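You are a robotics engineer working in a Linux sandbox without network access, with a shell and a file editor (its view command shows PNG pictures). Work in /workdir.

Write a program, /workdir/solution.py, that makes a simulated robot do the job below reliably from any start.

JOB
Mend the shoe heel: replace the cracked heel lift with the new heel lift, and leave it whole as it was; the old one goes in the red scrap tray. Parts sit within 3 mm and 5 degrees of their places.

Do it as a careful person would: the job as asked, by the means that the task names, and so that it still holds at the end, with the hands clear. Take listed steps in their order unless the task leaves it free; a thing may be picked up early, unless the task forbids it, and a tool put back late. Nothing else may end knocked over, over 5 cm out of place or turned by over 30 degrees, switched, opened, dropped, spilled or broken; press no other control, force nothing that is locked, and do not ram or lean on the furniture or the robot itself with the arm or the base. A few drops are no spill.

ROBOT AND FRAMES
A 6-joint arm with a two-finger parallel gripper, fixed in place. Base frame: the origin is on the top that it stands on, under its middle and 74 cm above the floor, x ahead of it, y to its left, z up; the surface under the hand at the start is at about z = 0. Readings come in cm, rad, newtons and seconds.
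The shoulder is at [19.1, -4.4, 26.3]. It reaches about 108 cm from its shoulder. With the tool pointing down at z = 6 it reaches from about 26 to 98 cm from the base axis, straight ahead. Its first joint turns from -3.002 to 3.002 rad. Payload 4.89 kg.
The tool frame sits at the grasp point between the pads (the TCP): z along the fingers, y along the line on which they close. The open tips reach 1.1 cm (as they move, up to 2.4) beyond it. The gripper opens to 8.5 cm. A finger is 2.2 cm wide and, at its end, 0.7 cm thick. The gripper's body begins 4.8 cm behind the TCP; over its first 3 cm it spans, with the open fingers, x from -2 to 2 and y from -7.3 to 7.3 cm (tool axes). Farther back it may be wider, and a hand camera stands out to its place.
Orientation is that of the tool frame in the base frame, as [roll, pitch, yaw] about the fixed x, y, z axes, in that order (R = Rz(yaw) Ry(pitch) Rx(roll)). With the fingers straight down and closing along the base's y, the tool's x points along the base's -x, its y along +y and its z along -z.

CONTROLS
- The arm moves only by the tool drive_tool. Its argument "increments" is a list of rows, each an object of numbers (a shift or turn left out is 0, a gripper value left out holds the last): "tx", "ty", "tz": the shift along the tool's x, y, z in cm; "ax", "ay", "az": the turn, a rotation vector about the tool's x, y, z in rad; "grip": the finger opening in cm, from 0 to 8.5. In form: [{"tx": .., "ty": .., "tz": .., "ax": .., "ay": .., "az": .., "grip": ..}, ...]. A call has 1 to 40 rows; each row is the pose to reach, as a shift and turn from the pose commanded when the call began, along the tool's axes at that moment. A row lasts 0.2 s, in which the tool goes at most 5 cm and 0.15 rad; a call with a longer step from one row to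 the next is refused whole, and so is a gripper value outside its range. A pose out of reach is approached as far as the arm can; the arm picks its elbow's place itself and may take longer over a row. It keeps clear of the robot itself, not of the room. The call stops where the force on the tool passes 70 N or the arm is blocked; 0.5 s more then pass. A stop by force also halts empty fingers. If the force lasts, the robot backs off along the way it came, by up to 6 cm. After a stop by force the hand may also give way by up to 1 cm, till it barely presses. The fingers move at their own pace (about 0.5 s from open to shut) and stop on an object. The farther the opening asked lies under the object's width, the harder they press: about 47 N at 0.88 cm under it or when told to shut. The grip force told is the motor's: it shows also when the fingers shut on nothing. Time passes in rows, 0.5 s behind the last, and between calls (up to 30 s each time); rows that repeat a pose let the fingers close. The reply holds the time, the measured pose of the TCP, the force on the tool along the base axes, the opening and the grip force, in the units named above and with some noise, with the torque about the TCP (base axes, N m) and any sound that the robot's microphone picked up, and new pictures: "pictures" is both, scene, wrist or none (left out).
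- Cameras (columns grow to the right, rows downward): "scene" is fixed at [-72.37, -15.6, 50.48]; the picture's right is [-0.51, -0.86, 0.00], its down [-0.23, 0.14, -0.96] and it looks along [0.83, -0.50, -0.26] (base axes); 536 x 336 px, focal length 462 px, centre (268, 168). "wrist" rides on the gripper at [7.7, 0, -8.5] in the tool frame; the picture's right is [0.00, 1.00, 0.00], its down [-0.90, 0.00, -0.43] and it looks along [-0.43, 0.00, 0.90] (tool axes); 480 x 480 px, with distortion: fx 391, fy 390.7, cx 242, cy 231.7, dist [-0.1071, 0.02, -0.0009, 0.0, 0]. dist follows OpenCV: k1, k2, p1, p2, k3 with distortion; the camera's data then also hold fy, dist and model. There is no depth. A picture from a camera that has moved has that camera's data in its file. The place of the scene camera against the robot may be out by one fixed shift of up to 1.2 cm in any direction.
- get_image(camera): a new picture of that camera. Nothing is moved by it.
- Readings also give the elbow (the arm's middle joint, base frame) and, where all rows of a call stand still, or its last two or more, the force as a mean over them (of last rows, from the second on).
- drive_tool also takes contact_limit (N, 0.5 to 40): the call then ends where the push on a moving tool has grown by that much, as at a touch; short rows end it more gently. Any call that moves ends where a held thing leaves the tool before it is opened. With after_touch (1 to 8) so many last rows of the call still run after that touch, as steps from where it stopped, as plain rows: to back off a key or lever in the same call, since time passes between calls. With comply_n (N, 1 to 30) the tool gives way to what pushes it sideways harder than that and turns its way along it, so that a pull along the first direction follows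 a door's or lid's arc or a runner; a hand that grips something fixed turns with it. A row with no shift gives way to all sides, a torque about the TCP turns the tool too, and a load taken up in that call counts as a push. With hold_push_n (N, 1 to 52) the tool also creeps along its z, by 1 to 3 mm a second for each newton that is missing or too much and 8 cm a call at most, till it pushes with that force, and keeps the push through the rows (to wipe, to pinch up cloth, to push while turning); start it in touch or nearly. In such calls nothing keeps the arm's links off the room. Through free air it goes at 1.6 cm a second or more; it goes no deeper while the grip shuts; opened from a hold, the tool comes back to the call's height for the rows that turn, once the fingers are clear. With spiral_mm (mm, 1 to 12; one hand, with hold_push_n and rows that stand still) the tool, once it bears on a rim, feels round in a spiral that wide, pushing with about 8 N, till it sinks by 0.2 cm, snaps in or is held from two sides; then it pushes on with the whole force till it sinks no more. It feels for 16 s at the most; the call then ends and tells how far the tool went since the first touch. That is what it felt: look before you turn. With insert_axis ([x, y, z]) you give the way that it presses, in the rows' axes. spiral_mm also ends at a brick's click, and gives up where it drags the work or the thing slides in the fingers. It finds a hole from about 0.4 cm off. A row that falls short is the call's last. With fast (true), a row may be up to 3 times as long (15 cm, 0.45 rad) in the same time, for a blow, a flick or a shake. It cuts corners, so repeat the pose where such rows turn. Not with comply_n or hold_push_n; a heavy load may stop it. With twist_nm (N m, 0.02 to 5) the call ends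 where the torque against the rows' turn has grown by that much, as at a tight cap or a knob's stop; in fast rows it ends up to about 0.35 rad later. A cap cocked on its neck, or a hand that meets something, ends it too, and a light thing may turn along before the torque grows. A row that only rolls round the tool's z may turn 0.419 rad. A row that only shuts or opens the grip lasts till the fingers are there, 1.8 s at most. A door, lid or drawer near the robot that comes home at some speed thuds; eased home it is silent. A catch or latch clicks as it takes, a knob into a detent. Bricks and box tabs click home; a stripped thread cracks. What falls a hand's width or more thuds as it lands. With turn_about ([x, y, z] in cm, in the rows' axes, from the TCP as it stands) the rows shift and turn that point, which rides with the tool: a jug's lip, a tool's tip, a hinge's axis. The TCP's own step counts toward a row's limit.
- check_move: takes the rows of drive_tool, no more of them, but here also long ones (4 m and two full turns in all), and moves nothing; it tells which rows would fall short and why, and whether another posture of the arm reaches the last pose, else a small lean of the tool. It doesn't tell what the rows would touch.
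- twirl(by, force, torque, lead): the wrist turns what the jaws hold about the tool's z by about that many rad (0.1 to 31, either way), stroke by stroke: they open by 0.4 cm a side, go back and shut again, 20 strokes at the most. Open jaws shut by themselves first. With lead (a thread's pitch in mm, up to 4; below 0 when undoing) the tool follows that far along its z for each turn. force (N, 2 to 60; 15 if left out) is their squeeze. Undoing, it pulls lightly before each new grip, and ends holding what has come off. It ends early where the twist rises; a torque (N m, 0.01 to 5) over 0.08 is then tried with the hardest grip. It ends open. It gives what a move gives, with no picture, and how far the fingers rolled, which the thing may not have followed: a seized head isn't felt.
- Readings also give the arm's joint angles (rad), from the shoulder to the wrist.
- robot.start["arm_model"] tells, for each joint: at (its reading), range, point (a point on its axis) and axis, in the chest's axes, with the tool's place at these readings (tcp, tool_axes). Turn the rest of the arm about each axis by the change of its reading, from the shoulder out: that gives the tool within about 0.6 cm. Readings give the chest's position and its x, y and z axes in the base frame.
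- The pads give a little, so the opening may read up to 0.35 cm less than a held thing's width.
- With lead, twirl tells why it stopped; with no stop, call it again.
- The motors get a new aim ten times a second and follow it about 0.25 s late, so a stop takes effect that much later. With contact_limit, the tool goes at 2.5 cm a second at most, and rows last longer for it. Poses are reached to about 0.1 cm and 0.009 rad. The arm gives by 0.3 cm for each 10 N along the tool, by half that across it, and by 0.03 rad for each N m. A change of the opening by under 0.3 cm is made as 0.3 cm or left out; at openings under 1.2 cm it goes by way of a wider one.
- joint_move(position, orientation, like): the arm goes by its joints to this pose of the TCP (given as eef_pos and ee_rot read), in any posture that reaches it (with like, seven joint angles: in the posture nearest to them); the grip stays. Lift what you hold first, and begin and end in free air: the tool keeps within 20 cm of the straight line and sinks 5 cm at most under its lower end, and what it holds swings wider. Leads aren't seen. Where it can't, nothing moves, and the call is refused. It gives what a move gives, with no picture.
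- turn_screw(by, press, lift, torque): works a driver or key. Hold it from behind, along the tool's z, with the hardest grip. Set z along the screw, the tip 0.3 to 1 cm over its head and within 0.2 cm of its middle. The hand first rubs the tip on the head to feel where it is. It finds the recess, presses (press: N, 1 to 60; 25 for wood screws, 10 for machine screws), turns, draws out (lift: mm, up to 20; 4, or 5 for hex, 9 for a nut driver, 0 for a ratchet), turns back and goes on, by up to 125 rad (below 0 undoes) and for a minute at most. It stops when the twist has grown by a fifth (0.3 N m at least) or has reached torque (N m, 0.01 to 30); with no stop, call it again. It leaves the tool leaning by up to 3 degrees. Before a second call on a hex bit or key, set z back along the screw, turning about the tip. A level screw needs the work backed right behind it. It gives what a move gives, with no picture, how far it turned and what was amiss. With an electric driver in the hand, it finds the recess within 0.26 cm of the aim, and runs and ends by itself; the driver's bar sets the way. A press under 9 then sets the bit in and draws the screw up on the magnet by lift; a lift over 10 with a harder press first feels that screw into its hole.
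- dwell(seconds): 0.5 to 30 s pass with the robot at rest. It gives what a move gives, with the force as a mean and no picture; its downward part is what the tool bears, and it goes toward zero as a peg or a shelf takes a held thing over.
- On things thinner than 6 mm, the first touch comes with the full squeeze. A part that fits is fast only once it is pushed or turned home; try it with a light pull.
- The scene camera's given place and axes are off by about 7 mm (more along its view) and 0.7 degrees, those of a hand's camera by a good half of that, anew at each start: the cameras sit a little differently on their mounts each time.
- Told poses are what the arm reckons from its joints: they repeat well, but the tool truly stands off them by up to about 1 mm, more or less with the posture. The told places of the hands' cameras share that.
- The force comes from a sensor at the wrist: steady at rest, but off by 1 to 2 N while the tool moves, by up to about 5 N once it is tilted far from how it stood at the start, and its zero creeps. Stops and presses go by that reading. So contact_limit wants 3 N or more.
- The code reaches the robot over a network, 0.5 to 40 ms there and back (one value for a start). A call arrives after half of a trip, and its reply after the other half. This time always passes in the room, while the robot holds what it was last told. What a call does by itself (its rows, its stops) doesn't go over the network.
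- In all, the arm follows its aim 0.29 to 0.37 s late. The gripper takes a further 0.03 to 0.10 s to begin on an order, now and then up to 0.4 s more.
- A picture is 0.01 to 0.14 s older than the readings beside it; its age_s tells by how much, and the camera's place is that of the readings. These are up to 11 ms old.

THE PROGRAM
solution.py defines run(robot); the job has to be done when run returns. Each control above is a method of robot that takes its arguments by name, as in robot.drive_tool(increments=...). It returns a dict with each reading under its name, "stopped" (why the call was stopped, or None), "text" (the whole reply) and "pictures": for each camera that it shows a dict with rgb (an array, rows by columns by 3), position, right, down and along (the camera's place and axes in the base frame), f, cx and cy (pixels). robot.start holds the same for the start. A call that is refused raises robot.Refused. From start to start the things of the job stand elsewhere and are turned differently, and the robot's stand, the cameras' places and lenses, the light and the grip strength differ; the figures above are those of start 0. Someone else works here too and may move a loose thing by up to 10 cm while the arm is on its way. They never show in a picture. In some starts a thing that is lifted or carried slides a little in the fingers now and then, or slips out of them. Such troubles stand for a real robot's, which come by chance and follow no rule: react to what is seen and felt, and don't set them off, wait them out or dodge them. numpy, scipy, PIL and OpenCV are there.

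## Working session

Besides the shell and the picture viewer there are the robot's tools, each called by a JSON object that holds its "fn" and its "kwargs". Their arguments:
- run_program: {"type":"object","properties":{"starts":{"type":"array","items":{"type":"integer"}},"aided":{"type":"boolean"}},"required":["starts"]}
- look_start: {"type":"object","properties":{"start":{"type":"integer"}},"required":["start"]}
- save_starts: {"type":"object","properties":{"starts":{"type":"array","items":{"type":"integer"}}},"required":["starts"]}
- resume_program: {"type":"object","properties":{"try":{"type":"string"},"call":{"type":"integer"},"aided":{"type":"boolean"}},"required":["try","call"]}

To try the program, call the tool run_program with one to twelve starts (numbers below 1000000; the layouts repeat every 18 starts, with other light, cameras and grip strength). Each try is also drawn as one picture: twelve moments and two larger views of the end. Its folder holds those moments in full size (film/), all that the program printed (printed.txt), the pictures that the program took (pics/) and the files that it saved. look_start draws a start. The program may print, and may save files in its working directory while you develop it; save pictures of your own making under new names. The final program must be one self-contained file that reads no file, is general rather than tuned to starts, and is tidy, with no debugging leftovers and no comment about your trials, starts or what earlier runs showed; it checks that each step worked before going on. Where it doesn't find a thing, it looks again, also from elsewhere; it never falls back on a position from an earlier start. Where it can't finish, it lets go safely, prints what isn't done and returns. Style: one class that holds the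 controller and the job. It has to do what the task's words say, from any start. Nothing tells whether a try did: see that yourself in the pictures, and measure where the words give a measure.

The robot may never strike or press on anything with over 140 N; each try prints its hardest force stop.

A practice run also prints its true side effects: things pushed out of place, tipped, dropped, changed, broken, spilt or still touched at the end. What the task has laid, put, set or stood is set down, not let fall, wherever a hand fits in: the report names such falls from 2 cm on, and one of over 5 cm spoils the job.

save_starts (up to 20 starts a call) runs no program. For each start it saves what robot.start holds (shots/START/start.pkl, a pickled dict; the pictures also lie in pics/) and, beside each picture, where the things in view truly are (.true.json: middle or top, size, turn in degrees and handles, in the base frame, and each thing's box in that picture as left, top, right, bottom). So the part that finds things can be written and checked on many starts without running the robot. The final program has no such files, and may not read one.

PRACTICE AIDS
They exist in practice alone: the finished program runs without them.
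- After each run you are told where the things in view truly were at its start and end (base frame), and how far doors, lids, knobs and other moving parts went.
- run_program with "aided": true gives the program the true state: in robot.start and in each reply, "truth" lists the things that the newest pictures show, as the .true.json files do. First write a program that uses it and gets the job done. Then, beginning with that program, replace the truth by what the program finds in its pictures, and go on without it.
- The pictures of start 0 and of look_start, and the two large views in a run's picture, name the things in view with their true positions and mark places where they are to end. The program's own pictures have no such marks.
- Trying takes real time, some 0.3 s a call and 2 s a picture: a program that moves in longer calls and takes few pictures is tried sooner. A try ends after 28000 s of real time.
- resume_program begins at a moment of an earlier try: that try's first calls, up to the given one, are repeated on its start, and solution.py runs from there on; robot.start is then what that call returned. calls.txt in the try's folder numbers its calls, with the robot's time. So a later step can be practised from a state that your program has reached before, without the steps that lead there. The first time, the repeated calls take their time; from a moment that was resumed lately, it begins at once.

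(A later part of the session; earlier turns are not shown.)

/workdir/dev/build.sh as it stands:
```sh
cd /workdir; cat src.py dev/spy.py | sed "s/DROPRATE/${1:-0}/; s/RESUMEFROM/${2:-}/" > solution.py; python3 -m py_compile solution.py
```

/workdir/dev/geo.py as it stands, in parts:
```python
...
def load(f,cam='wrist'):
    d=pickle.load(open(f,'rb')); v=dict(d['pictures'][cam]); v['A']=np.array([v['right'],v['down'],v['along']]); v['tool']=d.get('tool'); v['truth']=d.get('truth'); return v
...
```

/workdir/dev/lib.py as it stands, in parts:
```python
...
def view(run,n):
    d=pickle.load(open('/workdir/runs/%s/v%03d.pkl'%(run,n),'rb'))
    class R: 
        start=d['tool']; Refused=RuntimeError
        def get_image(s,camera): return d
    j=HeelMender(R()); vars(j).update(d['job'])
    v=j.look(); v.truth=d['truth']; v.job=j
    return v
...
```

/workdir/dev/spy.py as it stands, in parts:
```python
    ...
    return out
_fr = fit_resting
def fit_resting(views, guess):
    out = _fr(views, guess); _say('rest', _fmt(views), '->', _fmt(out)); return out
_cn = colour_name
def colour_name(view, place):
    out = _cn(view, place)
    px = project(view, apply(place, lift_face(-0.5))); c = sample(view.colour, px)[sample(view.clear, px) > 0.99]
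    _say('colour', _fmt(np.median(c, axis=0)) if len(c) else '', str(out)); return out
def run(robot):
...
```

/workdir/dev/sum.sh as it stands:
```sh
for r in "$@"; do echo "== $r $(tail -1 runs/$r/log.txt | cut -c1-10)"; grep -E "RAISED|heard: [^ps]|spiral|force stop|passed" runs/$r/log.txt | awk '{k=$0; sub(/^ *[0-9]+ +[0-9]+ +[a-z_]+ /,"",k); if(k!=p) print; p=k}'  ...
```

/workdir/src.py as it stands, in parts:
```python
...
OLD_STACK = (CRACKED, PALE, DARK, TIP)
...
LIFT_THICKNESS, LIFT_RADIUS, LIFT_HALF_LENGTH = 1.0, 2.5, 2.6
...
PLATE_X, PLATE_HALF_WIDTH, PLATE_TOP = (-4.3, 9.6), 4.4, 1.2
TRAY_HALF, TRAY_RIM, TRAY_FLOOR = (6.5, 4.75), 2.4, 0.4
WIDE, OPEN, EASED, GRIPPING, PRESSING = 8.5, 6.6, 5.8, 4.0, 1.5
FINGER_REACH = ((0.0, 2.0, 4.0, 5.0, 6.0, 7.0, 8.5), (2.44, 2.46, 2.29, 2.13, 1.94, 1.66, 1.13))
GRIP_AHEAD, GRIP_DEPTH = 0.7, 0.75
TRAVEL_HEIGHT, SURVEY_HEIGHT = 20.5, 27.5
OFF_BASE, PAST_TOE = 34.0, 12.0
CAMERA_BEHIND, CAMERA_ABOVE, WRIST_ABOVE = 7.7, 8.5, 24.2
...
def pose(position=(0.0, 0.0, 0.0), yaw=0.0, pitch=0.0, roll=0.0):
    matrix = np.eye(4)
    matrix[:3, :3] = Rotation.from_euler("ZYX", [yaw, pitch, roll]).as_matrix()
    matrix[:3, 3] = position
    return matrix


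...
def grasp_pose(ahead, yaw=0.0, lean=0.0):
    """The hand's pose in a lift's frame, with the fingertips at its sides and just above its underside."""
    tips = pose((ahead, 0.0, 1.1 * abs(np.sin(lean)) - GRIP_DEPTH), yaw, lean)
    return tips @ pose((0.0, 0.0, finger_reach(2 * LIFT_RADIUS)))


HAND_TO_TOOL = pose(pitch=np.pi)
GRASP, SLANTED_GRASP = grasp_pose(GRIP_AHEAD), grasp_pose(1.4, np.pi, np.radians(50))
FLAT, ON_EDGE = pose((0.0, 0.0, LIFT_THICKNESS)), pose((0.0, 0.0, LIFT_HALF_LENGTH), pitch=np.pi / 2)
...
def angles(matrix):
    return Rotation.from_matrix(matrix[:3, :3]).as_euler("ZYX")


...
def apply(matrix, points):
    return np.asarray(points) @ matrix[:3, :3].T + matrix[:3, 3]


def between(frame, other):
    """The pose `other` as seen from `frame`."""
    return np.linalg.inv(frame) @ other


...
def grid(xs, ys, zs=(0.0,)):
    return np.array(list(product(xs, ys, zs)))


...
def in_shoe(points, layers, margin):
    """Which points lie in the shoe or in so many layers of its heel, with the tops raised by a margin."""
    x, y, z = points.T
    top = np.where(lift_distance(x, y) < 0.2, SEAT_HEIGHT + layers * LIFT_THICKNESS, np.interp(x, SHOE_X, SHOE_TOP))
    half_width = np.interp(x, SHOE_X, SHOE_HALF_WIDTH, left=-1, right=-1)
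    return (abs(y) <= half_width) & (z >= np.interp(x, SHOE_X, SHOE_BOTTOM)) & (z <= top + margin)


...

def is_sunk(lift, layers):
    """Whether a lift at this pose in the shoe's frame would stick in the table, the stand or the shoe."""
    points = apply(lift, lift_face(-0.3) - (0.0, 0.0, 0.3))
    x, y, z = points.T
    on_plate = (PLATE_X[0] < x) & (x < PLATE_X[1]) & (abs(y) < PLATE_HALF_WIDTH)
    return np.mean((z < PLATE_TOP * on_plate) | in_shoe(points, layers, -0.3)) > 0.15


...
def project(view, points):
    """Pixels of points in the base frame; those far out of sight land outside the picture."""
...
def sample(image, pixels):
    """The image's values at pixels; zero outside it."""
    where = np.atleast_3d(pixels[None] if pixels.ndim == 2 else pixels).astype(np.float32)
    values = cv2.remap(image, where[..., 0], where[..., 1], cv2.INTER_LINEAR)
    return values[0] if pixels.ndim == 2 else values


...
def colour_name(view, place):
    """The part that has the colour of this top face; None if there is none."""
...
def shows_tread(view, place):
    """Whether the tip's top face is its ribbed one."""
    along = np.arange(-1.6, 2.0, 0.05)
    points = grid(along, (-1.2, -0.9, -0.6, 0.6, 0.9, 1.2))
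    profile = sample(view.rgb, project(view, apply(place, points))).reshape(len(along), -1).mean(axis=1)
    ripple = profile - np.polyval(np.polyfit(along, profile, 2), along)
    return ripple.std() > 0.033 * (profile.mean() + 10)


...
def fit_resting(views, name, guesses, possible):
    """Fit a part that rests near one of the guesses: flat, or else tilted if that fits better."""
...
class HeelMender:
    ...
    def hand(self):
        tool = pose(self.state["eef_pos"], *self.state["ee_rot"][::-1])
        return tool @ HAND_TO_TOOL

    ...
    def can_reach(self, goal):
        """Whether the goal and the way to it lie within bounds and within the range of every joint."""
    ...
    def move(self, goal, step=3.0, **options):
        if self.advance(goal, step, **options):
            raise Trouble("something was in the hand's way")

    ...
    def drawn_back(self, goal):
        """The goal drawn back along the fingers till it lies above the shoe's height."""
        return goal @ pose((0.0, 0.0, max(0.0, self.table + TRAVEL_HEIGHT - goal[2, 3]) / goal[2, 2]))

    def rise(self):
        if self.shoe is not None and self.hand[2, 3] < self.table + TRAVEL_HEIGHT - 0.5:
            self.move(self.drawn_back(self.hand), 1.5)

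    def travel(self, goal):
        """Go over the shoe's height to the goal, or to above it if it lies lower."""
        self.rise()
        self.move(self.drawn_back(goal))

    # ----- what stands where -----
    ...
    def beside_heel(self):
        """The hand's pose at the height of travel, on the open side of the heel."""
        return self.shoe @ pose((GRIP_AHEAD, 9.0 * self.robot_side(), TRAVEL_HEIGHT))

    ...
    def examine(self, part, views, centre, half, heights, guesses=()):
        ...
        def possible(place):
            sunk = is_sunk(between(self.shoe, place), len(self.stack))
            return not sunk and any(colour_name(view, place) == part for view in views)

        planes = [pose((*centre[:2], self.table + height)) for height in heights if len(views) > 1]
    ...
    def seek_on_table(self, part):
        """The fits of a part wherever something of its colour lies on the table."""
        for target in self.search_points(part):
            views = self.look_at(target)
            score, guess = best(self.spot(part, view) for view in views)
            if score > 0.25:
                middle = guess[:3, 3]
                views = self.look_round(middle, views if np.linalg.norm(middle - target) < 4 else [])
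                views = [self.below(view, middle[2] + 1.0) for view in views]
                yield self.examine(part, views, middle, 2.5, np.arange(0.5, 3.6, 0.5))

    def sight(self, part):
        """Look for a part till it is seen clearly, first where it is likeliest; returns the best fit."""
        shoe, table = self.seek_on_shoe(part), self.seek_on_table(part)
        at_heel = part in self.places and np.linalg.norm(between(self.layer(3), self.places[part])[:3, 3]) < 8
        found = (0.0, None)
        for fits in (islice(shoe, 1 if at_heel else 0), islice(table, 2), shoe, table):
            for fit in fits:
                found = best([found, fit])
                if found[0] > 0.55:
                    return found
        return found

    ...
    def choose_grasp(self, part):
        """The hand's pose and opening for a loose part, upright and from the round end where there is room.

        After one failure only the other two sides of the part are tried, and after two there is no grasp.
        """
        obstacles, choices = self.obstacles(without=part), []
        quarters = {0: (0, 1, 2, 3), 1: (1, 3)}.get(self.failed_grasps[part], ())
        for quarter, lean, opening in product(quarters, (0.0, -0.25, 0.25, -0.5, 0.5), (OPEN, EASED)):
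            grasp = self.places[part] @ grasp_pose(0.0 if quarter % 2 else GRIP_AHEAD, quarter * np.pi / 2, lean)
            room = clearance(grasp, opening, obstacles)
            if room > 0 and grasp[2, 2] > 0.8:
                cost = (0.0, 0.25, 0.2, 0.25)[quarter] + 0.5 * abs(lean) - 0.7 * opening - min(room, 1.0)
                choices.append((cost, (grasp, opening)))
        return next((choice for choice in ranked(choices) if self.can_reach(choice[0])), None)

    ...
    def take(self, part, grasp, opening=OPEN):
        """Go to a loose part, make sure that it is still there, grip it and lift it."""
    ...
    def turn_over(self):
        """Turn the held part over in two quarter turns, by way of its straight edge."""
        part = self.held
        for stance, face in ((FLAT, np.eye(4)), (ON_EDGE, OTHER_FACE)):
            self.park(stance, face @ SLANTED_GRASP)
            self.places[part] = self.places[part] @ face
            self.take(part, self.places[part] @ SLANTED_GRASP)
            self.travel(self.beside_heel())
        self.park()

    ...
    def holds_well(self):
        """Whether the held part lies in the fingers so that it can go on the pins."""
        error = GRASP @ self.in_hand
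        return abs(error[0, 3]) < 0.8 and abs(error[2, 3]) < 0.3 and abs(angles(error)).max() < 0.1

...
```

```bash
cd /workdir && sh dev/sum.sh 027_start65 027_start63 027_start66 027_start67 027_start70| cut -c1-150; grep -n -B12 -A12 "did not get where" runs/027_start65/log.txt | cut -c1-190 | head -60
```

```text
== 027_start65 730  1295 
 51    80     * drive_tool S[1.22 -2.71 18.81|0.1 -0.1 0.2] F [0.6, 0.0, -0.1] w 5.85 0.1 ['heard: thud']
 52    82 take_off RAISED Trouble('the rubber heel tip left the fingers')
112   185     * drive_tool S[-0.21 -0.46 18.98|-0.1 -0.3 -0.2] F [0.0, 0.0, -0.4] w 5.85 0.1 ['heard: thud']
113   187 take_off RAISED Trouble('the dark heel lift left the fingers')
144   231     * drive_tool S[-1.07 -1.69 18.87|-0.1 -0.1 -0.2] F [0.1, -0.6, -0.2] w 5.85 0.1 ['heard: thud']
145   232 take_off RAISED Trouble('the pale heel lift left the fingers')
176   289     * drive_tool S[0.03 -0.40 19.21|0.4 0.2 0.1] F [0.2, -0.4, -0.3] w 5.85 0.1 ['heard: thud']
177   290 take_off RAISED Trouble('the cracked heel lift left the fingers')
260   438   take RAISED Trouble('the new heel lift is not where it was')
322   575   take RAISED Trouble('the dark heel lift is not where it was')
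378   711  thread RAISED Trouble('the rubber heel tip did not go on the pins')
524   901   take RAISED Trouble('the hand did not get where it should')
540   940 pick_up RAISED Trouble('the rubber heel tip could not be gripped where it lay')
606  1064   take RAISED Trouble('the hand did not get where it should')
637  1124 pick_up RAISED Trouble('the rubber heel tip could not be gripped where it lay')
674  1198 press_home RAISED Trouble('the rubber heel tip did not snap home')
== 027_start63 405   767 
 52    77 take_off RAISED Trouble('the rubber heel tip left the fingers')
 87   140     * drive_tool S[2.41 -1.49 19.56|-0.1 -0.1 0.2] F [-0.7, 0.3, 0.5] w 5.84 0.1 ['heard: thud']
 88   141 take_off RAISED Trouble('the dark heel lift left the fingers')
119   185     * drive_tool S[0.76 -1.61 18.96|-0.1 0.0 0.1] F [-0.7, -0.1, 0.0] w 5.84 0.0 ['heard: thud']
120   186 take_off RAISED Trouble('the pale heel lift left the fingers')
150   245 pick_up RAISED Trouble('the pale heel lift could not be gripped where it lay')
188   324 take_off RAISED Trouble('the cracked heel lift left the fingers')
270   499   take RAISED Trouble('the new heel lift is not where it was')
301   567   take RAISED Trouble('the pale heel lift is not where it was')
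== 027_start66 335   610 
 53    79 take_off RAISED Trouble('the rubber heel tip left the fingers')
 88   145     * drive_tool S[0.53 -0.68 18.69|0.3 0.0 0.0] F [0.7, -0.8, 0.1] w 5.84 0.0 ['heard: thud']
 89   146 take_off RAISED Trouble('the dark heel lift left the fingers')
120   194     * drive_tool S[1.46 -1.44 19.40|-0.0 0.1 0.1] F [0.7, -0.6, 0.2] w 5.84 0.0 ['heard: thud']
121   196 take_off RAISED Trouble('the pale heel lift left the fingers')
153   241     * drive_tool S[1.51 -0.52 19.01|-0.1 0.0 0.1] F [0.7, -0.3, 0.2] w 5.84 0.1 ['heard: thud']
154   243 take_off RAISED Trouble('the cracked heel lift left the fingers')
== 027_start67 824  1103 
 51    81     * drive_tool S[-0.85 -1.03 19.58|0.0 -0.2 -0.2] F [0.4, -0.3, -0.2] w 5.84 0.1 ['heard: thud']
 52    82 take_off RAISED Trouble('the rubber heel tip left the fingers')
 99   182     * drive_tool S[1.62 -1.37 18.56|0.4 0.2 0.0] F [0.0, 0.0, 0.3] w 5.84 0.1 ['heard: thud']
100   183 take_off RAISED Trouble('the dark heel lift left the fingers')
148   273 take_off RAISED Trouble('the pale heel lift left the fingers')
218   348  take RAISED Trouble("something was in the hand's way")
575   628     * drive_tool S[0.15 -1.65 18.81|0.2 -0.0 0.2] F [-0.2, -0.6, 0.7] w 5.88 0.0 ['heard: thud']
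576   629 take_off RAISED Trouble('the cracked heel lift left the fingers')
681   842  pick_up RAISED Trouble('the pale heel lift could not be gripped where it lay')
752   986    grip RAISED Trouble('the dark heel lift was not gripped')
== 027_start70 599  1090 
 53    78     * drive_tool S[0.77 -1.33 18.81|0.1 0.1 -0.1] F [0.0, 0.4, -0.2] w 5.85 0.1 ['heard: thud']
 54    79 take_off RAISED Trouble('the rubber heel tip left the fingers')
114   155 pick_up RAISED Trouble('the rubber heel tip could not be gripped where it lay')
133   184     * drive_tool S[2.28 -1.56 19.07|-0.0 -0.1 0.1] F [-0.1, 0.9, 0.2] w 5.85 0.1 ['heard: thud']
134   185 take_off RAISED Trouble('the dark heel lift left the fingers')
181   272     * drive_tool S[0.33 -0.39 19.80|-0.3 0.0 -0.0] F [-0.4, 0.5, 0.1] w 5.85 0.1 ['heard: thud']
182   274 take_off RAISED Trouble('the pale heel lift left the fingers')
215   338 take_off RAISED Trouble('the cracked heel lift left the fingers')
310   531   set_down RAISED Trouble('the pale heel lift left the fingers')
458   822   take RAISED Trouble('the rubber heel tip is not where it was')
461-505   870    check  row 1, 2 (row 1: the arm would meet the robot's body; short by 11.8 cm a
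462-507   870    check  row 1, 2 (row 1: the arm would meet the robot's body; short by 11.0 cm a
463-508   870    check  row 1, 2 (row 1: the arm would meet the robot's body; short by 8.4 cm an
464-510   870    check  row 1, 2 (row 1: the arm would meet the robot's body; short by 7.4 cm an
465-515   877       TRUE IN HAND B[1.72 0.04 -1.03|-77.6 10.1 -38.8] tilt 90
466-515   877    set_down(S[-18.00 -8.00 2.60|2.4 90.0 47.4], 6.60)
467-518   891        * drive_tool S[-16.95 -9.07 2.80|135.1 -39.7 0.1] F [-0.4, 2.2, 2.9] w 4.75 39.3 ['stopped in row 16: the force on the tool changed by as much as was ask']
468-520   897   take(rubber heel tip, S[-19.74 -6.26 2.83|-45.0 -40.0 0.0])
469-521   898       * drive_tool S[-8.76 -17.23 20.51|117.7 -39.8 0.3] F [-1.3, 1.5, 2.3] w 6.61 0.1 ['out of reach, approached as far as the arm can: row 3 (row 3: the arm ']
470-522   899       * drive_tool S[-8.76 -17.23 20.50|117.7 -39.8 0.3] F [-1.5, 1.3, 2.4] w 6.61 0.1 ['out of reach, approached as far as the arm can: row 1 (row 1: the arm ']
471-523   900       * drive_tool S[-8.76 -17.23 20.50|117.7 -39.8 0.3] F [-1.5, 1.5, 2.2] w 6.61 0.1 ['out of reach, approached as far as the arm can: row 1 (row 1: the arm ']
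472-524   901       * drive_tool S[-8.76 -17.23 20.50|117.7 -39.8 0.3] F [-1.2, 1.2, 2.3] w 6.61 0.1 ['out of reach, approached as far as the arm can: row 1 (row 1: the arm ']
473:524   901   take RAISED Trouble('the hand did not get where it should')
474:524   901  turn_over RAISED Trouble('the hand did not get where it should')
475:524   901 put_on RAISED Trouble('the hand did not get where it should')
476-524   901 locate(rubber heel tip)
477-525   902  sight(rubber heel tip)
478-528   905      TRUTH black rubber heel tip S[-18.34 -7.69 3.12|135.0 0.0 -0.0] tilt 90
479-528   905   look_at([ 18.6  -47.23   0.97]) -> (view528) 
480-528   905   spot(rubber heel tip, view528) -> (0.41, S[-18.07 -7.37 1.00|-100.0 0.0 0.0]) 
481-531   910   look_at([ 18.52 -47.87   0.97], (view528)) -> (view531) 
482-534   913   look_at([ 18.52 -47.87   0.97], (view528, view531)) -> (view534) 
483-534   913   examine(rubber heel tip, (view528, view531, view534), [ 18.52 -47.87   0.97])
484-534   913    rest (view528, view531, view534) -> (0.86, S[-18.00 -7.96 2.76|-30.0 89.5 14.8])
485-534   913    colour [ 0.01 -0.01 -1.6 ] rubber heel tip
486-534   913    colour [ 0.02 -0.   -1.74] rubber heel tip
487-534   913    colour [ 0.01 -0.   -1.74] rubber heel tip
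--
536-589  1025    grip(rubber heel tip, S[-10.02 -9.92 1.00|135.1 0.0 -0.0]) -> None 
537-589  1025    in_hand B[1.01 0.00 -1.09|180.0 50.3 0.0] hand S[-9.85 -10.03 2.47|-44.8 50.3 0.3]
538-591  1033   park(B[0.00 0.00 2.60|0.0 90.0 0.0], B[-0.23 -0.00 -2.46|-180.0 -50.0 -180.0])
539-592  1033    check  row 1, 2 (row 1: the arm would meet the robot's body; short by 2.0 cm an
540-597  1039       TRUE IN HAND B[1.62 -0.00 -1.04|-112.4 -17.3 -36.2] tilt 90
541-597  1039    set_down(S[-10.00 -10.00 2.60|2.4 90.0 47.4], 6.60)
542-600  1053        * drive_tool S[-8.95 -11.04 2.88|135.0 -39.8 -0.1] F [-0.5, 1.4, 3.2] w 4.75 39.3 ['stopped in row 15: the force on the tool changed by as much as was ask']
543-602  1059   take(rubber heel tip, S[-11.74 -8.26 2.83|-45.0 -40.0 0.0])
544-603  1061       * drive_tool S[-3.10 -16.78 20.53|100.1 -39.6 0.2] F [-1.4, 0.6, 1.5] w 6.61 0.1 ['out of reach, approached as far as the arm can: row 6 (row 6: the arm ']
545-604  1062       * drive_tool S[-3.12 -16.78 20.52|100.1 -39.6 0.3] F [-1.5, 0.6, 1.2] w 6.61 0.2 ['out of reach, approached as far as the arm can: row 1 (row 1: the arm ']
546-605  1063       * drive_tool S[-3.12 -16.78 20.51|100.1 -39.6 0.3] F [-1.4, 0.6, 1.4] w 6.61 0.0 ['out of reach, approached as far as the arm can: row 1 (row 1: the arm ']
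547-606  1064       * drive_tool S[-3.12 -16.78 20.52|100.1 -39.6 0.3] F [-1.5, 0.6, 1.5] w 6.61 0.1 ['out of reach, approached as far as the arm can: row 1 (row 1: the arm ']
548:606  1064   take RAISED Trouble('the hand did not get where it should')
549:606  1064  turn_over RAISED Trouble('the hand did not get where it should')
550:606  1064 put_on RAISED Trouble('the hand did not get where it should')
551-606  1064 locate(rubber heel tip)
552-607  1065  sight(rubber heel tip)
553-610  1068      TRUTH black rubber heel tip S[-10.34 -9.70 3.12|135.0 0.0 -0.0] tilt 90
554-610  1068   look_at([ 16.61 -55.23   0.97]) -> (view610) 
555-610  1068   spot(rubber heel tip, view610) -> (0.42, S[-1.94 -2.22 1.00|180.0 0.0 -0.0]) 
556-613  1070   look_at([ 23.69 -63.99   0.97], ()) -> (view613) 
557-616  1073   look_at([ 23.69 -63.99   0.97], (view613)) -> (view616) 
558-619  1078   look_at([ 23.69 -63.99   0.97], (view613, view616)) -> (view619) 
559-619  1078   examine(rubber heel tip, (view613, view616, view619), [ 23.69 -63.99   0.97])
560-619  1078    rest (view613, view616, view619) -> (0.61, S[-1.72 -1.96 1.09|179.9 -0.0 0.0])
561-619  1078   examine -> (0.00, None) (7.6s)
562-622  1088   look_at([ 15.9  -59.94   0.98]) -> (view622) 
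```

```bash
cd /workdir && python3 - <<'E'
s=open('src.py').read()
def rep(a,b,n=1):
    global s
    assert s.count(a)==n,(a,s.count(a))
    s=s.replace(a,b)
rep('''def is_sunk(lift, layers):
    """Whether a lift at this pose in the shoe's frame would stick in the table, the stand or the shoe."""
''','''def can_rest(lift, layers):
    """Whether a lift at this pose in the shoe's frame is near by, has something under it and sticks in nothing."""
''')
rep('''    return np.mean((z < PLATE_TOP * on_plate) | in_shoe(points, layers, -0.3)) > 0.15
''','''    sunk = np.mean((z < PLATE_TOP * on_plate) | in_shoe(points, layers, -0.3)) > 0.15
    borne = z.min() < TRAY_RIM + LIFT_THICKNESS or in_shoe(points, len(OLD_STACK), 1.0).any()
    return borne and not sunk and np.hypot(*lift[:2, 3]) < WORK_RADIUS
''')
rep('''            sunk = is_sunk(between(self.shoe, place), len(self.stack))
            return not sunk and any(colour_name(view, place) == part for view in views)
''','''            rests = can_rest(between(self.shoe, place), len(self.stack))
            return rests and any(colour_name(view, place) == part for view in views)
''')
rep('OFF_BASE, PAST_TOE = 34.0, 12.0','OFF_BASE, PAST_TOE, WORK_RADIUS = 34.0, 12.0, 48.0')
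rep('''            if score > 0.25:
                middle = guess[:3, 3]
''','''            if score > 0.25 and np.linalg.norm(between(self.shoe, guess)[:2, 3]) < WORK_RADIUS:
                middle = guess[:3, 3]
''')
rep('if found[0] > 0.55:\n                    return found','if found[0] > 0.65:\n                    return found')
rep('''    points = grid(along, (-1.2, -0.9, -0.6, 0.6, 0.9, 1.2))
''','''    points = grid(along, np.outer((-1, 1), np.linspace(0.6, 1.2, 6)).ravel())
''')
rep('ripple.std() > 0.033 *','ripple.std() > 0.05 *')
rep('''        """The goal drawn back along the fingers till it lies above the shoe's height."""
        return goal @ pose((0.0, 0.0, max(0.0, self.table + TRAVEL_HEIGHT - goal[2, 3]) / goal[2, 2]))

    def rise(self):
        if self.shoe is not None and self.hand[2, 3] < self.table + TRAVEL_HEIGHT - 0.5:
            self.move(self.drawn_back(self.hand), 1.5)

    def travel(self, goal):
        """Go over the shoe's height to the goal, or to above it if it lies lower."""
        self.rise()
        self.move(self.drawn_back(goal))
''','''        """The goal drawn back along the fingers till the hand and what it holds are above the shoe's height."""
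        height = self.table + TRAVEL_HEIGHT + (2.0 if self.held and not self.holds_well() else 0.0)
        return goal @ pose((0.0, 0.0, max(0.0, height - goal[2, 3]) / goal[2, 2]))

    def rise(self):
        if self.shoe is not None and self.drawn_back(self.hand)[2, 3] > self.hand[2, 3] + 0.5:
            self.move(self.drawn_back(self.hand), 1.5)

    def travel(self, goal):
        """Go upright and over the shoe's height to the goal, or to above it if it lies lower."""
        self.rise()
        goal = self.drawn_back(goal)
        for end in (self.hand, goal):
            upright = pose(end[:3, 3], angles(end)[0])
            if end[2, 2] < 0.95 and self.can_reach(upright):
                self.move(upright)
        self.move(goal)
''')
rep('''            self.take(part, self.places[part] @ SLANTED_GRASP)
            self.travel(self.beside_heel())
''','''            self.take(part, self.places[part] @ SLANTED_GRASP)
''')
rep('(0.0, -0.25, 0.25, -0.5, 0.5), (OPEN, EASED)','(0.0, -0.25, 0.25, -0.5, 0.5, SLANT), (OPEN, EASED)')
rep('grasp[2, 2] > 0.8:','grasp[2, 2] > 0.75:')
rep('GRIP_AHEAD, GRIP_DEPTH = 0.7, 0.75','GRIP_AHEAD, GRIP_DEPTH, SLANT = 0.7, 0.75, np.radians(50)')
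rep('grasp_pose(1.4, np.pi, np.radians(50))','grasp_pose(1.4, np.pi, SLANT)')
open('src.py','w').write(s)
p=open('dev/spy.py').read()
p=p.replace('''def fit_resting(views, guess):
    out = _fr(views, guess);''','''def fit_resting(views, *a):
    global _hush
    _hush = True; out = _fr(views, *a); _hush = False;''').replace('''    out = _cn(view, place)
''','''    out = _cn(view, place)
    if _hush: return out
''').replace("_fr = fit_resting","_hush = False\n_fr = fit_resting")
open('dev/spy.py','w').write(p)
E
awk 'length>120' src.py; cat > /tmp/d.py <<'E'
import sys; sys.path.insert(0,'/workdir/dev')
from lib import *
r={True:[],False:[]}
for up,run,n,place in pickle.load(open('/workdir/dev/treads.pkl','rb')):
    v=view(run,n)
    along = np.arange(-1.6, 2.0, 0.05)
    points = grid(along, np.outer((-1, 1), np.linspace(0.6, 1.2, 6)).ravel())
    profile = sample(v.rgb, project(v, apply(place, points))).reshape(len(along), -1).mean(axis=1)
    ripple = profile - np.polyval(np.polyfit(along, profile, 2), along)
    r[bool(up)].append(ripple.std()/(profile.mean()+10))
for k in r: print(k,np.sort(r[k]).round(3))
E
python3 -W ignore /tmp/d.py; sh dev/build.sh 0 "027_start64 63 TIP"
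```

```text
True [0.066 0.067 0.068 0.068 0.068 0.069 0.069 0.069 0.07  0.071 0.071 0.071
 0.071 0.072 0.072 0.072 0.073 0.074 0.074 0.075 0.075 0.075 0.078 0.078
 0.079 0.08  0.08  0.081 0.086 0.089]
False [0.006 0.006 0.006 0.01  0.012 0.012 0.013 0.013 0.013 0.014 0.014 0.014
 0.015 0.015 0.015 0.016 0.02  0.024 0.024 0.024 0.025]
```

```bash
cd /workdir && sed -i 's/ripple.std() > 0.05 \*/ripple.std() > 0.045 */' src.py && sh dev/build.sh 0 "027_start64 63 TIP"; sed -n 60,64p runs/027_start64/calls.txt | cut -c1-100
```

```text
60 91.9 s get_image
61 92.0 s check_move
62 95.5 s drive_tool
63 95.5 s get_image
64 106.8 s check_move
```

{"fn": "resume_program", "kwargs": {"try": "027_start64", "call": 63, "aided": true}}

```text
start 64: the program ran to its end; ended at 604 s after 262 calls; force stops 0; side effects: none; picture: runs/028_start64/film.png
truly, at the start (base frame, cm): new heel lift middle [69.6, 29.2, 14.5], turned -30.0 degrees; pale heel lift middle [75.9, 14.1, 27.3], turned -90.0 degrees; dark heel lift middle [75.9, 14.1, 28.3], turned -90.0 degrees; black rubber heel tip middle [75.9, 14.1, 29.3], turned -90.0 degrees; cracked heel lift middle [75.9, 14.1, 26.3], turned -90.0 degrees; heel scrap top [65.4, -3.0, 14.4], turned -90.0 degrees
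truly, at the end (base frame, cm): new heel lift middle [75.9, 14.1, 26.3], turned -90.0 degrees; pale heel lift middle [75.9, 14.1, 27.3], turned -90.0 degrees; dark heel lift middle [75.9, 14.1, 28.3], turned -90.0 degrees; black rubber heel tip middle [75.9, 14.1, 29.3], turned -90.0 degrees; cracked heel lift middle [65.4, -2.8, 14.9], turned 1.0 degrees; heel scrap top [65.4, -3.0, 14.4], turned -90.0 degrees; red scrap tray middle [65.4, -3.0, 15.2], turned -90.0 degrees; leaflet middle [93.6, 4.2, 27.3], turned -97.0 degrees
Setback: the new heel lift is not where it was.
The heel is mended and the cracked lift lies in the scrap tray.
```

```bash
cd /workdir && sh dev/build.sh -2
```

```text
(no output)
```

{"fn": "run_program", "kwargs": {"starts": [71,72,73,74,75,76], "aided": true}}

```text
start 71: the program ran to its end; ended at 632 s after 329 calls; force stops 0; side effects: none; picture: runs/029_start71/film.png
truly, at the start (base frame, cm): new heel lift middle [77.3, -25.2, 14.5], turned 101.0 degrees; pale heel lift middle [63.6, -43.7, 27.3], turned -135.0 degrees; dark heel lift middle [63.6, -43.7, 28.3], turned -135.0 degrees; black rubber heel tip middle [63.6, -43.7, 29.3], turned -135.0 degrees; cracked heel lift middle [63.6, -43.7, 26.3], turned -135.0 degrees; heel scrap top [44.1, -48.4, 14.4], turned -135.0 degrees; letter o type middle [80.3, -13.4, 16.0], turned -135.0 degrees; letter m type middle [84.1, -9.6, 16.0], turned -135.0 degrees
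truly, at the end (base frame, cm): new heel lift middle [63.6, -43.8, 26.3], turned -135.0 degrees; pale heel lift middle [63.7, -43.7, 27.3], turned -135.0 degrees; dark heel lift middle [63.6, -43.7, 28.3], turned -135.0 degrees; black rubber heel tip middle [63.6, -43.7, 29.3], turned -135.0 degrees; cracked heel lift middle [44.1, -48.4, 14.9], turned -135.0 degrees; heel scrap top [44.1, -48.4, 14.4], turned -135.0 degrees; red scrap tray middle [44.1, -48.4, 15.2], turned -135.0 degrees; leaflet middle [80.9, -55.6, 27.3], turned -117.0 degrees
Setback: the rubber heel tip left the fingers.
Setback: the dark heel lift left the fingers.
Setback: the pale heel lift left the fingers.
Setback: the cracked heel lift left the fingers.
Setback: the new heel lift is not where it was.
The heel is mended and the cracked lift lies in the scrap tray.

start 72: the program ran to its end; ended at 1022 s after 584 calls; force stops 0; side effects: none; picture: runs/029_start72/film.png
truly, at the start (base frame, cm): new heel lift middle [23.6, -54.1, 0.5], turned 148.0 degrees; pale heel lift middle [30.9, -60.9, 13.3], turned -90.0 degrees; dark heel lift middle [30.9, -60.9, 14.3], turned -90.0 degrees; black rubber heel tip middle [30.9, -60.9, 15.3], turned -90.0 degrees; cracked heel lift middle [30.9, -60.9, 12.3], turned -90.0 degrees; heel scrap top [20.4, -78.0, 0.4], turned -90.0 degrees; letter l type middle [37.5, -22.3, 2.0], turned -90.0 degrees; letter s type middle [32.1, -27.7, 2.0], turned -90.0 degrees; blank type space middle [32.1, -22.3, 1.8], turned -90.0 degrees; leaflet middle [51.5, -60.3, 13.3], turned -74.0 degrees; type board middle [29.4, -25.0, 0.6], turned -90.0 degrees; black end stop middle [35.9, -11.2, 0.6], turned -90.0 degrees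; leaflet middle [58.3, 0.0, 13.3], turned -90.0 degrees
truly, at the end (base frame, cm): new heel lift middle [30.9, -60.9, 12.3], turned -90.0 degrees; pale heel lift middle [30.9, -60.9, 13.3], turned -90.0 degrees; dark heel lift middle [30.9, -60.9, 14.3], turned -90.0 degrees; black rubber heel tip middle [30.9, -60.9, 15.3], turned -90.0 degrees; cracked heel lift middle [20.2, -78.2, 0.9], turned 0.0 degrees; heel scrap top [20.4, -78.1, 0.4], turned -91.0 degrees; red scrap tray middle [20.4, -78.1, 1.2], turned -91.0 degrees; leaflet middle [51.5, -60.3, 13.3], turned -74.0 degrees
Setback: the rubber heel tip left the fingers.
Setback: the dark heel lift left the fingers.
Setback: the pale heel lift left the fingers.
Setback: the cracked heel lift left the fingers.
Setback: the pale heel lift is not where it was.
The heel is mended and the cracked lift lies in the scrap tray.

start 73: the program ran to its end; ended at 1137 s after 717 calls; force stops 0; side effects: none; picture: runs/029_start73/film.png
truly, at the start (base frame, cm): new heel lift middle [80.1, -30.2, 14.5], turned -119.0 degrees; pale heel lift middle [70.7, -43.7, 27.3], turned -135.0 degrees; dark heel lift middle [70.7, -43.7, 28.3], turned -135.0 degrees; black rubber heel tip middle [70.7, -43.7, 29.3], turned -135.0 degrees; cracked heel lift middle [70.7, -43.7, 26.3], turned -135.0 degrees; heel scrap top [51.2, -48.4, 14.4], turned -135.0 degrees
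truly, at the end (base frame, cm): new heel lift middle [70.7, -43.7, 26.3], turned -135.0 degrees; pale heel lift middle [70.7, -43.7, 27.3], turned -135.0 degrees; dark heel lift middle [70.7, -43.7, 28.3], turned -135.0 degrees; black rubber heel tip middle [70.7, -43.7, 29.3], turned -135.0 degrees; cracked heel lift middle [51.2, -48.3, 14.9], turned -45.0 degrees; heel scrap top [51.2, -48.4, 14.4], turned -135.0 degrees; red scrap tray middle [51.2, -48.4, 15.2], turned -135.0 degrees; leaflet middle [77.7, -63.4, 27.3], turned -133.0 degrees
Setback: the rubber heel tip left the fingers.
Setback: the dark heel lift left the fingers.
Setback: the dark heel lift could not be gripped where it lay.
Setback: the pale heel lift left the fingers.
Setback: the cracked heel lift left the fingers.
Setback: the cracked heel lift could not be gripped where it lay.
Setback: the cracked heel lift was not gripped.
Setback: the dark heel lift could not be gripped where it lay.
The heel is mended and the cracked lift lies in the scrap tray.

start 74: the program ran to its end; ended at 4123 s after 3882 calls; force stops 4, the hardest at 112 N; side effects: heel worn on the floor; heel worn was dropped, not set down; picture: runs/029_start74/film.png
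truly, at the start (base frame, cm): new heel lift middle [46.1, -35.2, 0.5], turned 81.0 degrees; pale heel lift middle [64.9, -28.3, 13.3], turned -45.0 degrees; dark heel lift middle [64.9, -28.3, 14.3], turned -45.0 degrees; black rubber heel tip middle [64.9, -28.3, 15.3], turned -45.0 degrees; cracked heel lift middle [64.9, -28.3, 12.3], turned -45.0 degrees; heel scrap top [69.6, -47.8, 0.4], turned -45.0 degrees; letter l type middle [42.3, 3.7, 2.0], turned -45.0 degrees; blank type space middle [38.5, -0.1, 1.8], turned -45.0 degrees; letter s type middle [42.3, -3.9, 2.0], turned -45.0 degrees; black end stop middle [33.3, 10.4, 0.6], turned -45.0 degrees; letter d type middle [34.6, -3.9, 2.0], turned -45.0 degrees; leaflet middle [41.2, 34.1, 13.3], turned -45.0 degrees; type board middle [38.5, -3.9, 0.6], turned -45.0 degrees; letter e type middle [38.5, -7.8, 2.0], turned -45.0 degrees; letter m type middle [30.8, -7.8, 2.0], turned -45.0 degrees; letter o type middle [34.7, -11.6, 2.0], turned -45.0 degrees
truly, at the end (base frame, cm): new heel lift middle [45.9, -35.0, 0.5], turned 81.0 degrees; pale heel lift middle [62.2, -41.1, 0.5], turned -54.0 degrees; dark heel lift middle [44.5, -55.9, 0.5], turned -119.0 degrees; black rubber heel tip middle [55.1, -21.1, 0.5], turned -46.0 degrees; heel scrap top [69.7, -47.8, 0.4], turned -44.0 degrees; letter s type middle [42.3, -3.9, 2.0], turned -45.0 degrees; letter e type middle [38.5, -7.8, 2.0], turned -45.0 degrees; letter l type middle [42.3, 3.7, 2.0], turned -45.0 degrees; type board middle [38.5, -3.9, 0.6], turned -45.0 degrees; blank type space middle [38.5, -0.1, 1.8], turned -45.0 degrees; letter o type middle [34.7, -11.6, 2.0], turned -45.0 degrees; letter d type middle [34.6, -3.9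, 2.0], turned -45.0 degrees; letter m type middle [30.8, -7.8, 2.0], turned -45.0 degrees; leaflet middle [80.3, -1.9, 13.3], turned -45.0 degrees
Setback: the rubber heel tip left the fingers.
Setback: the dark heel lift left the fingers.
Setback: the dark heel lift could not be gripped where it lay.
Setback: the pale heel lift left the fingers.
Setback: the cracked heel lift left the fingers.
Setback: the cracked heel lift is not where it was.
Setback: the cracked heel lift could not be gripped where it lay.
Setback: the cracked heel lift is not where it was.
Setback: the cracked heel lift could not be gripped where it lay.
Setback: something was in the hand's way.
Setback: the cracked heel lift could not be gripped where it lay.
Setback: the fingers have no room to shift a loose part.
Setback: the fingers have no room to shift a loose part.
Setback: something was in the hand's way.
Setback: the cracked heel lift could not be gripped where it lay.
Setback: the cracked heel lift could not be gripped where it lay.
Setback: the cracked heel lift could not be gripped where it lay.
Setback: the cracked heel lift could not be gripped where it lay.
Setback: the fingers have no room to shift a loose part.
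Setback: the cracked heel lift could not be gripped where it lay.
Setback: something was in the hand's way.
Setback: the cracked heel lift could not be gripped where it lay.
Setback: something was in the hand's way.
Setback: the cracked heel lift could not be gripped where it lay.
Setback: the cracked heel lift could not be gripped where it lay.
Setback: the cracked heel lift could not be gripped where it lay.
Not done: putting the cracked heel lift in the scrap tray.
Not done: building the heel on the new heel lift.
Not done: pressing the rubber heel tip home and checking the heel.

start 75: the program ran to its end; ended at 1336 s after 1191 calls; force stops 0; side effects: none; picture: runs/029_start75/film.png
truly, at the start (base frame, cm): new heel lift middle [19.9, -46.0, 0.5], turned -168.0 degrees; pale heel lift middle [30.9, -60.9, 13.3], turned -90.0 degrees; dark heel lift middle [30.9, -60.9, 14.3], turned -90.0 degrees; black rubber heel tip middle [30.9, -60.9, 15.3], turned -90.0 degrees; cracked heel lift middle [30.9, -60.9, 12.3], turned -90.0 degrees; heel scrap top [20.4, -78.0, 0.4], turned -90.0 degrees
truly, at the end (base frame, cm): new heel lift middle [30.8, -60.9, 12.3], turned -90.0 degrees; pale heel lift middle [30.9, -61.0, 13.3], turned -90.0 degrees; dark heel lift middle [30.9, -61.0, 14.3], turned -90.0 degrees; black rubber heel tip middle [30.9, -60.9, 15.3], turned -90.0 degrees; cracked heel lift middle [20.3, -78.2, 0.9], turned 0.0 degrees; heel scrap top [20.4, -78.1, 0.4], turned -90.0 degrees; red scrap tray middle [20.4, -78.1, 1.2], turned -90.0 degrees; leaflet middle [54.2, -64.9, 13.3], turned -89.0 degrees
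Setback: the rubber heel tip left the fingers.
Setback: the rubber heel tip could not be gripped where it lay.
Setback: the rubber heel tip could not be gripped where it lay.
Setback: the dark heel lift left the fingers.
Setback: the pale heel lift left the fingers.
Setback: the cracked heel lift left the fingers.
Setback: the cracked heel lift could not be gripped where it lay.
Setback: the new heel lift was not gripped.
The heel is mended and the cracked lift lies in the scrap tray.

start 76: the program ran to its end; ended at 1597 s after 837 calls; force stops 0; side effects: none; picture: runs/029_start76/film.png
truly, at the start (base frame, cm): new heel lift middle [49.4, -22.2, 0.5], turned -117.0 degrees; pale heel lift middle [57.9, -28.3, 13.3], turned -45.0 degrees; dark heel lift middle [57.9, -28.3, 14.3], turned -45.0 degrees; black rubber heel tip middle [57.9, -28.3, 15.3], turned -45.0 degrees; cracked heel lift middle [57.9, -28.3, 12.3], turned -45.0 degrees; heel scrap top [62.5, -47.8, 0.4], turned -45.0 degrees; letter l type middle [35.2, 3.7, 2.0], turned -45.0 degrees; letter s type middle [35.2, -3.9, 2.0], turned -45.0 degrees; type board middle [31.4, -3.9, 0.6], turned -45.0 degrees; leaflet middle [34.1, 34.1, 13.3], turned -45.0 degrees; leaflet middle [72.0, -10.5, 13.3], turned -47.0 degrees
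truly, at the end (base frame, cm): new heel lift middle [57.9, -28.3, 12.3], turned -44.0 degrees; pale heel lift middle [57.9, -28.3, 13.3], turned -45.0 degrees; dark heel lift middle [57.8, -28.3, 14.3], turned -45.0 degrees; black rubber heel tip middle [57.9, -28.3, 15.3], turned -45.0 degrees; cracked heel lift middle [62.5, -47.9, 0.9], turned 75.0 degrees; heel scrap top [62.5, -47.8, 0.4], turned -45.0 degrees; red scrap tray middle [62.5, -47.8, 1.2], turned -45.0 degrees; sole oil bottle middle [111.0, -46.0, 8.5], turned -42.0 degrees; heel cement jar middle [108.8, -35.4, 5.0], turned -65.0 degrees; leaflet middle [73.0, -9.0, 13.3], turned -44.0 degrees
Setback: the rubber heel tip left the fingers.
Setback: the dark heel lift left the fingers.
Setback: the pale heel lift left the fingers.
Setback: the cracked heel lift left the fingers.
Setback: the cracked heel lift could not be gripped where it lay.
Setback: the cracked heel lift could not be gripped where it lay.
Setback: the cracked heel lift could not be gripped where it lay.
Setback: something was in the hand's way.
Setback: the cracked heel lift could not be gripped where it lay.
Setback: the pale heel lift left the fingers.
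Setback: the dark heel lift did not go on the pins.
Setback: the dark heel lift left the fingers.
The heel is mended and the cracked lift lies in the scrap tray.
```

```bash
cd /workdir && grep -nE "INJECTED|TRUTH cracked|sight ->|force stop|passed|RAISED|begin_stroke ->|choose_grasp|PATH" runs/029_start74/log.txt | awk 'NR>22' | cut -c1-175 | head -70; grep -E "F \[" runs/029_start74/log.txt | python3 -c "
import sys,re
for l in sys.stdin:
    f=eval(re.search(r'F (\[.*?\])',l)[1])
    if max(map(abs,f))>15 or '70' in l.split('[')[-1] or 'block' in l: print(l[:260].rstrip())"
```

```text
417:523   634  take RAISED Trouble('the cracked heel lift is not where it was')
418:523   634 pick_up RAISED Trouble('the cracked heel lift is not where it was')
608:778   859  sight -> (0.56, S[-18.84 13.81 2.73|-80.4 66.5 5.4]) (33.3s)
611:778   859  choose_grasp(cracked heel lift) -> None 
614:782   869   begin_stroke -> S[-18.61 13.49 5.32|110.0 -8.5 -0.0] (2.2s)
616:785   884 pick_up RAISED Trouble('the cracked heel lift could not be gripped where it lay')
709:931  1085  sight -> (0.56, S[-18.75 15.19 2.40|-105.5 68.3 -23.1]) (49.7s)
712:932  1085  choose_grasp(cracked heel lift) -> (S[-18.44 14.17 3.77|93.0 -19.6 8.9], 6.60) 
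715:938  1110  take RAISED Trouble('the cracked heel lift is not where it was')
716:938  1110 pick_up RAISED Trouble('the cracked heel lift is not where it was')
837:1103  1284  sight -> (0.55, S[-19.11 15.26 2.55|-117.4 77.7 -33.6]) (30.6s)
840:1103  1284  choose_grasp(cracked heel lift) -> None 
843:1109  1294   begin_stroke -> S[-18.79 9.81 6.24|88.9 -20.6 -0.0] (2.2s)
844:1111  1306 pick_up RAISED Trouble('the cracked heel lift could not be gripped where it lay')
921:1231  1461  sight -> (0.78, S[11.52 34.55 3.50|-170.1 11.9 44.3]) (48.9s)
928:1235  1461  choose_grasp(cracked heel lift) -> None 
960:1266  1461    PATH CLEARANCE -5.7 S[15.28 16.88 20.52|89.2 0.2 0.2] S[2.28 41.38 20.50|145.9 34.3 -0.0]
961:1268  1473       * drive_tool S[7.25 32.30 21.68|123.4 -0.1 -2.3] F [-7.9, -1.3, 10.6] w 8.24 0.0 ['stopped in row 9: the force on the tool passed its limit at 112 N (the'
962:1268  1473   begin_stroke RAISED Trouble("something was in the hand's way")
963:1268  1473  drag RAISED Trouble("something was in the hand's way")
964:1268  1473 pick_up RAISED Trouble("something was in the hand's way")
969:1270  1475   PATH CLEARANCE -2.5 S[7.35 31.96 21.70|123.4 0.2 -2.1] S[5.99 8.60 20.50|163.4 0.0 -0.0]
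1096:1442  1621  sight -> (0.55, S[-22.47 21.69 2.55|-89.5 -0.0 -0.0]) (22.5s)
1099:1442  1621  choose_grasp(cracked heel lift) -> None 
1102:1448  1635   begin_stroke -> S[-21.86 19.71 5.20|101.4 -34.0 -0.0] (1.8s)
1105:1451  1652 pick_up RAISED Trouble('the cracked heel lift could not be gripped where it lay')
1158:1523  1738  sight -> (0.69, S[12.02 24.50 5.37|94.6 -46.2 -80.5]) (28.7s)
1161:1523  1738  choose_grasp(cracked heel lift) -> None 
1164:1523  1738   begin_stroke RAISED Trouble('the fingers have no room to shift a loose part')
1165:1523  1738  topple RAISED Trouble('the fingers have no room to shift a loose part')
1166:1523  1738 pick_up RAISED Trouble('the fingers have no room to shift a loose part')
1205:1572  1799  sight -> (0.72, S[14.39 29.81 5.42|-93.8 48.9 -88.2]) (19.5s)
1208:1572  1799  choose_grasp(cracked heel lift) -> None 
1246:1608  1799   begin_stroke RAISED Trouble('the fingers have no room to shift a loose part')
1247:1608  1799  topple RAISED Trouble('the fingers have no room to shift a loose part')
1248:1608  1799 pick_up RAISED Trouble('the fingers have no room to shift a loose part')
1400:1794  1962  sight -> (0.54, S[13.74 31.49 3.74|87.9 -39.8 81.0]) (30.7s)
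1403:1794  1962  choose_grasp(cracked heel lift) -> None 
1452:1842  1962    PATH CLEARANCE -5.9 S[-24.17 0.97 20.50|-59.0 -0.1 -0.2] S[2.12 38.93 20.50|-39.2 -34.0 0.0]
1453:1844  1970       * drive_tool S[-2.22 31.10 21.56|-43.7 0.2 1.5] F [-3.7, -1.4, 2.1] w 8.4 0.1 ['stopped in row 16: the force on the tool passed its limit at 74 N (the']
1454:1844  1970   begin_stroke RAISED Trouble("something was in the hand's way")
1455:1844  1970  topple RAISED Trouble("something was in the hand's way")
1456:1844  1970 pick_up RAISED Trouble("something was in the hand's way")
1459:1846  1973   PATH CLEARANCE -2.0 S[-2.20 30.97 21.75|-43.7 0.2 1.5] S[10.26 17.21 20.50|76.3 -0.0 -0.0]
1554:1982  2113  sight -> (0.38, S[-16.64 -43.34 2.11|-5.3 -10.5 -63.4]) (14.5s)
1557:1982  2113  choose_grasp(cracked heel lift) -> None 
1560:1986  2129   begin_stroke -> S[-16.61 -43.36 4.57|56.0 0.5 -0.0] (2.2s)
1561:1988  2142 pick_up RAISED Trouble('the cracked heel lift could not be gripped where it lay')
1718:2203  2319  sight -> (0.58, S[-21.36 21.82 2.48|-90.1 0.0 -0.0]) (20.2s)
1721:2203  2319  choose_grasp(cracked heel lift) -> None 
1724:2209  2330   begin_stroke -> S[-20.82 20.36 5.16|89.0 -29.5 -0.0] (2.3s)
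1726:2212  2346 pick_up RAISED Trouble('the cracked heel lift could not be gripped where it lay')
1851:2392  2540  sight -> (0.62, S[-21.95 22.03 2.11|-76.6 1.7 -20.6]) (33.4s)
1854:2392  2540  choose_grasp(cracked heel lift) -> None 
1857:2398  2552   begin_stroke -> S[-22.27 19.53 4.76|87.8 -33.8 -0.0] (2.4s)
1860:2401  2570 pick_up RAISED Trouble('the cracked heel lift could not be gripped where it lay')
1989:2570  2730  sight -> (0.65, S[-22.05 21.06 3.52|-89.9 -0.0 -0.0]) (26.0s)
1992:2570  2730  choose_grasp(cracked heel lift) -> None 
1995:2576  2742   begin_stroke -> S[-22.10 19.99 6.19|96.7 -31.0 -0.0] (2.3s)
1997:2579  2759 pick_up RAISED Trouble('the cracked heel lift could not be gripped where it lay')
2078:2700  2911  sight -> (0.62, S[17.98 36.74 3.44|-4.5 -4.4 -44.4]) (28.5s)
2085:2704  2911  choose_grasp(cracked heel lift) -> None 
2148:2764  2911   begin_stroke RAISED Trouble('the fingers have no room to shift a loose part')
2149:2764  2911  drag RAISED Trouble('the fingers have no room to shift a loose part')
2150:2764  2911 pick_up RAISED Trouble('the fingers have no room to shift a loose part')
2269:2931  3066  sight -> (0.61, S[-22.07 21.22 3.16|-80.6 -3.4 -14.7]) (13.6s)
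2272:2931  3066  choose_grasp(cracked heel lift) -> None 
2275:2937  3078   begin_stroke -> S[-21.93 18.89 5.84|98.2 -28.3 -0.0] (2.3s)
2276:2939  3092 pick_up RAISED Trouble('the cracked heel lift could not be gripped where it lay')
2417:3126  3270  sight -> (0.62, S[-21.72 21.92 1.99|-94.0 -6.1 5.6]) (44.9s)
1451  1652      * drive_tool S[-23.34 16.77 2.65|101.5 -34.8 -0.6] F [9.5, 9.2, 16.0] w 1.48 0.0 []
2401  2570      * drive_tool S[-24.48 16.81 2.63|88.2 -34.9 -0.6] F [10.6, 6.4, 15.1] w 1.52 0.6 []
3129  3286      * drive_tool S[-20.69 29.37 20.60|-88.3 0.2 0.3] F [0.0, -1.2, 0.7] w 8.52 0.0 ['stopped in row 31: the force on the tool passed its limit at 70 N (the']
3522  3738      * drive_tool S[-20.28 16.62 2.65|86.2 -33.3 0.3] F [4.2, 11.6, 15.9] w 1.56 1.5 []
```

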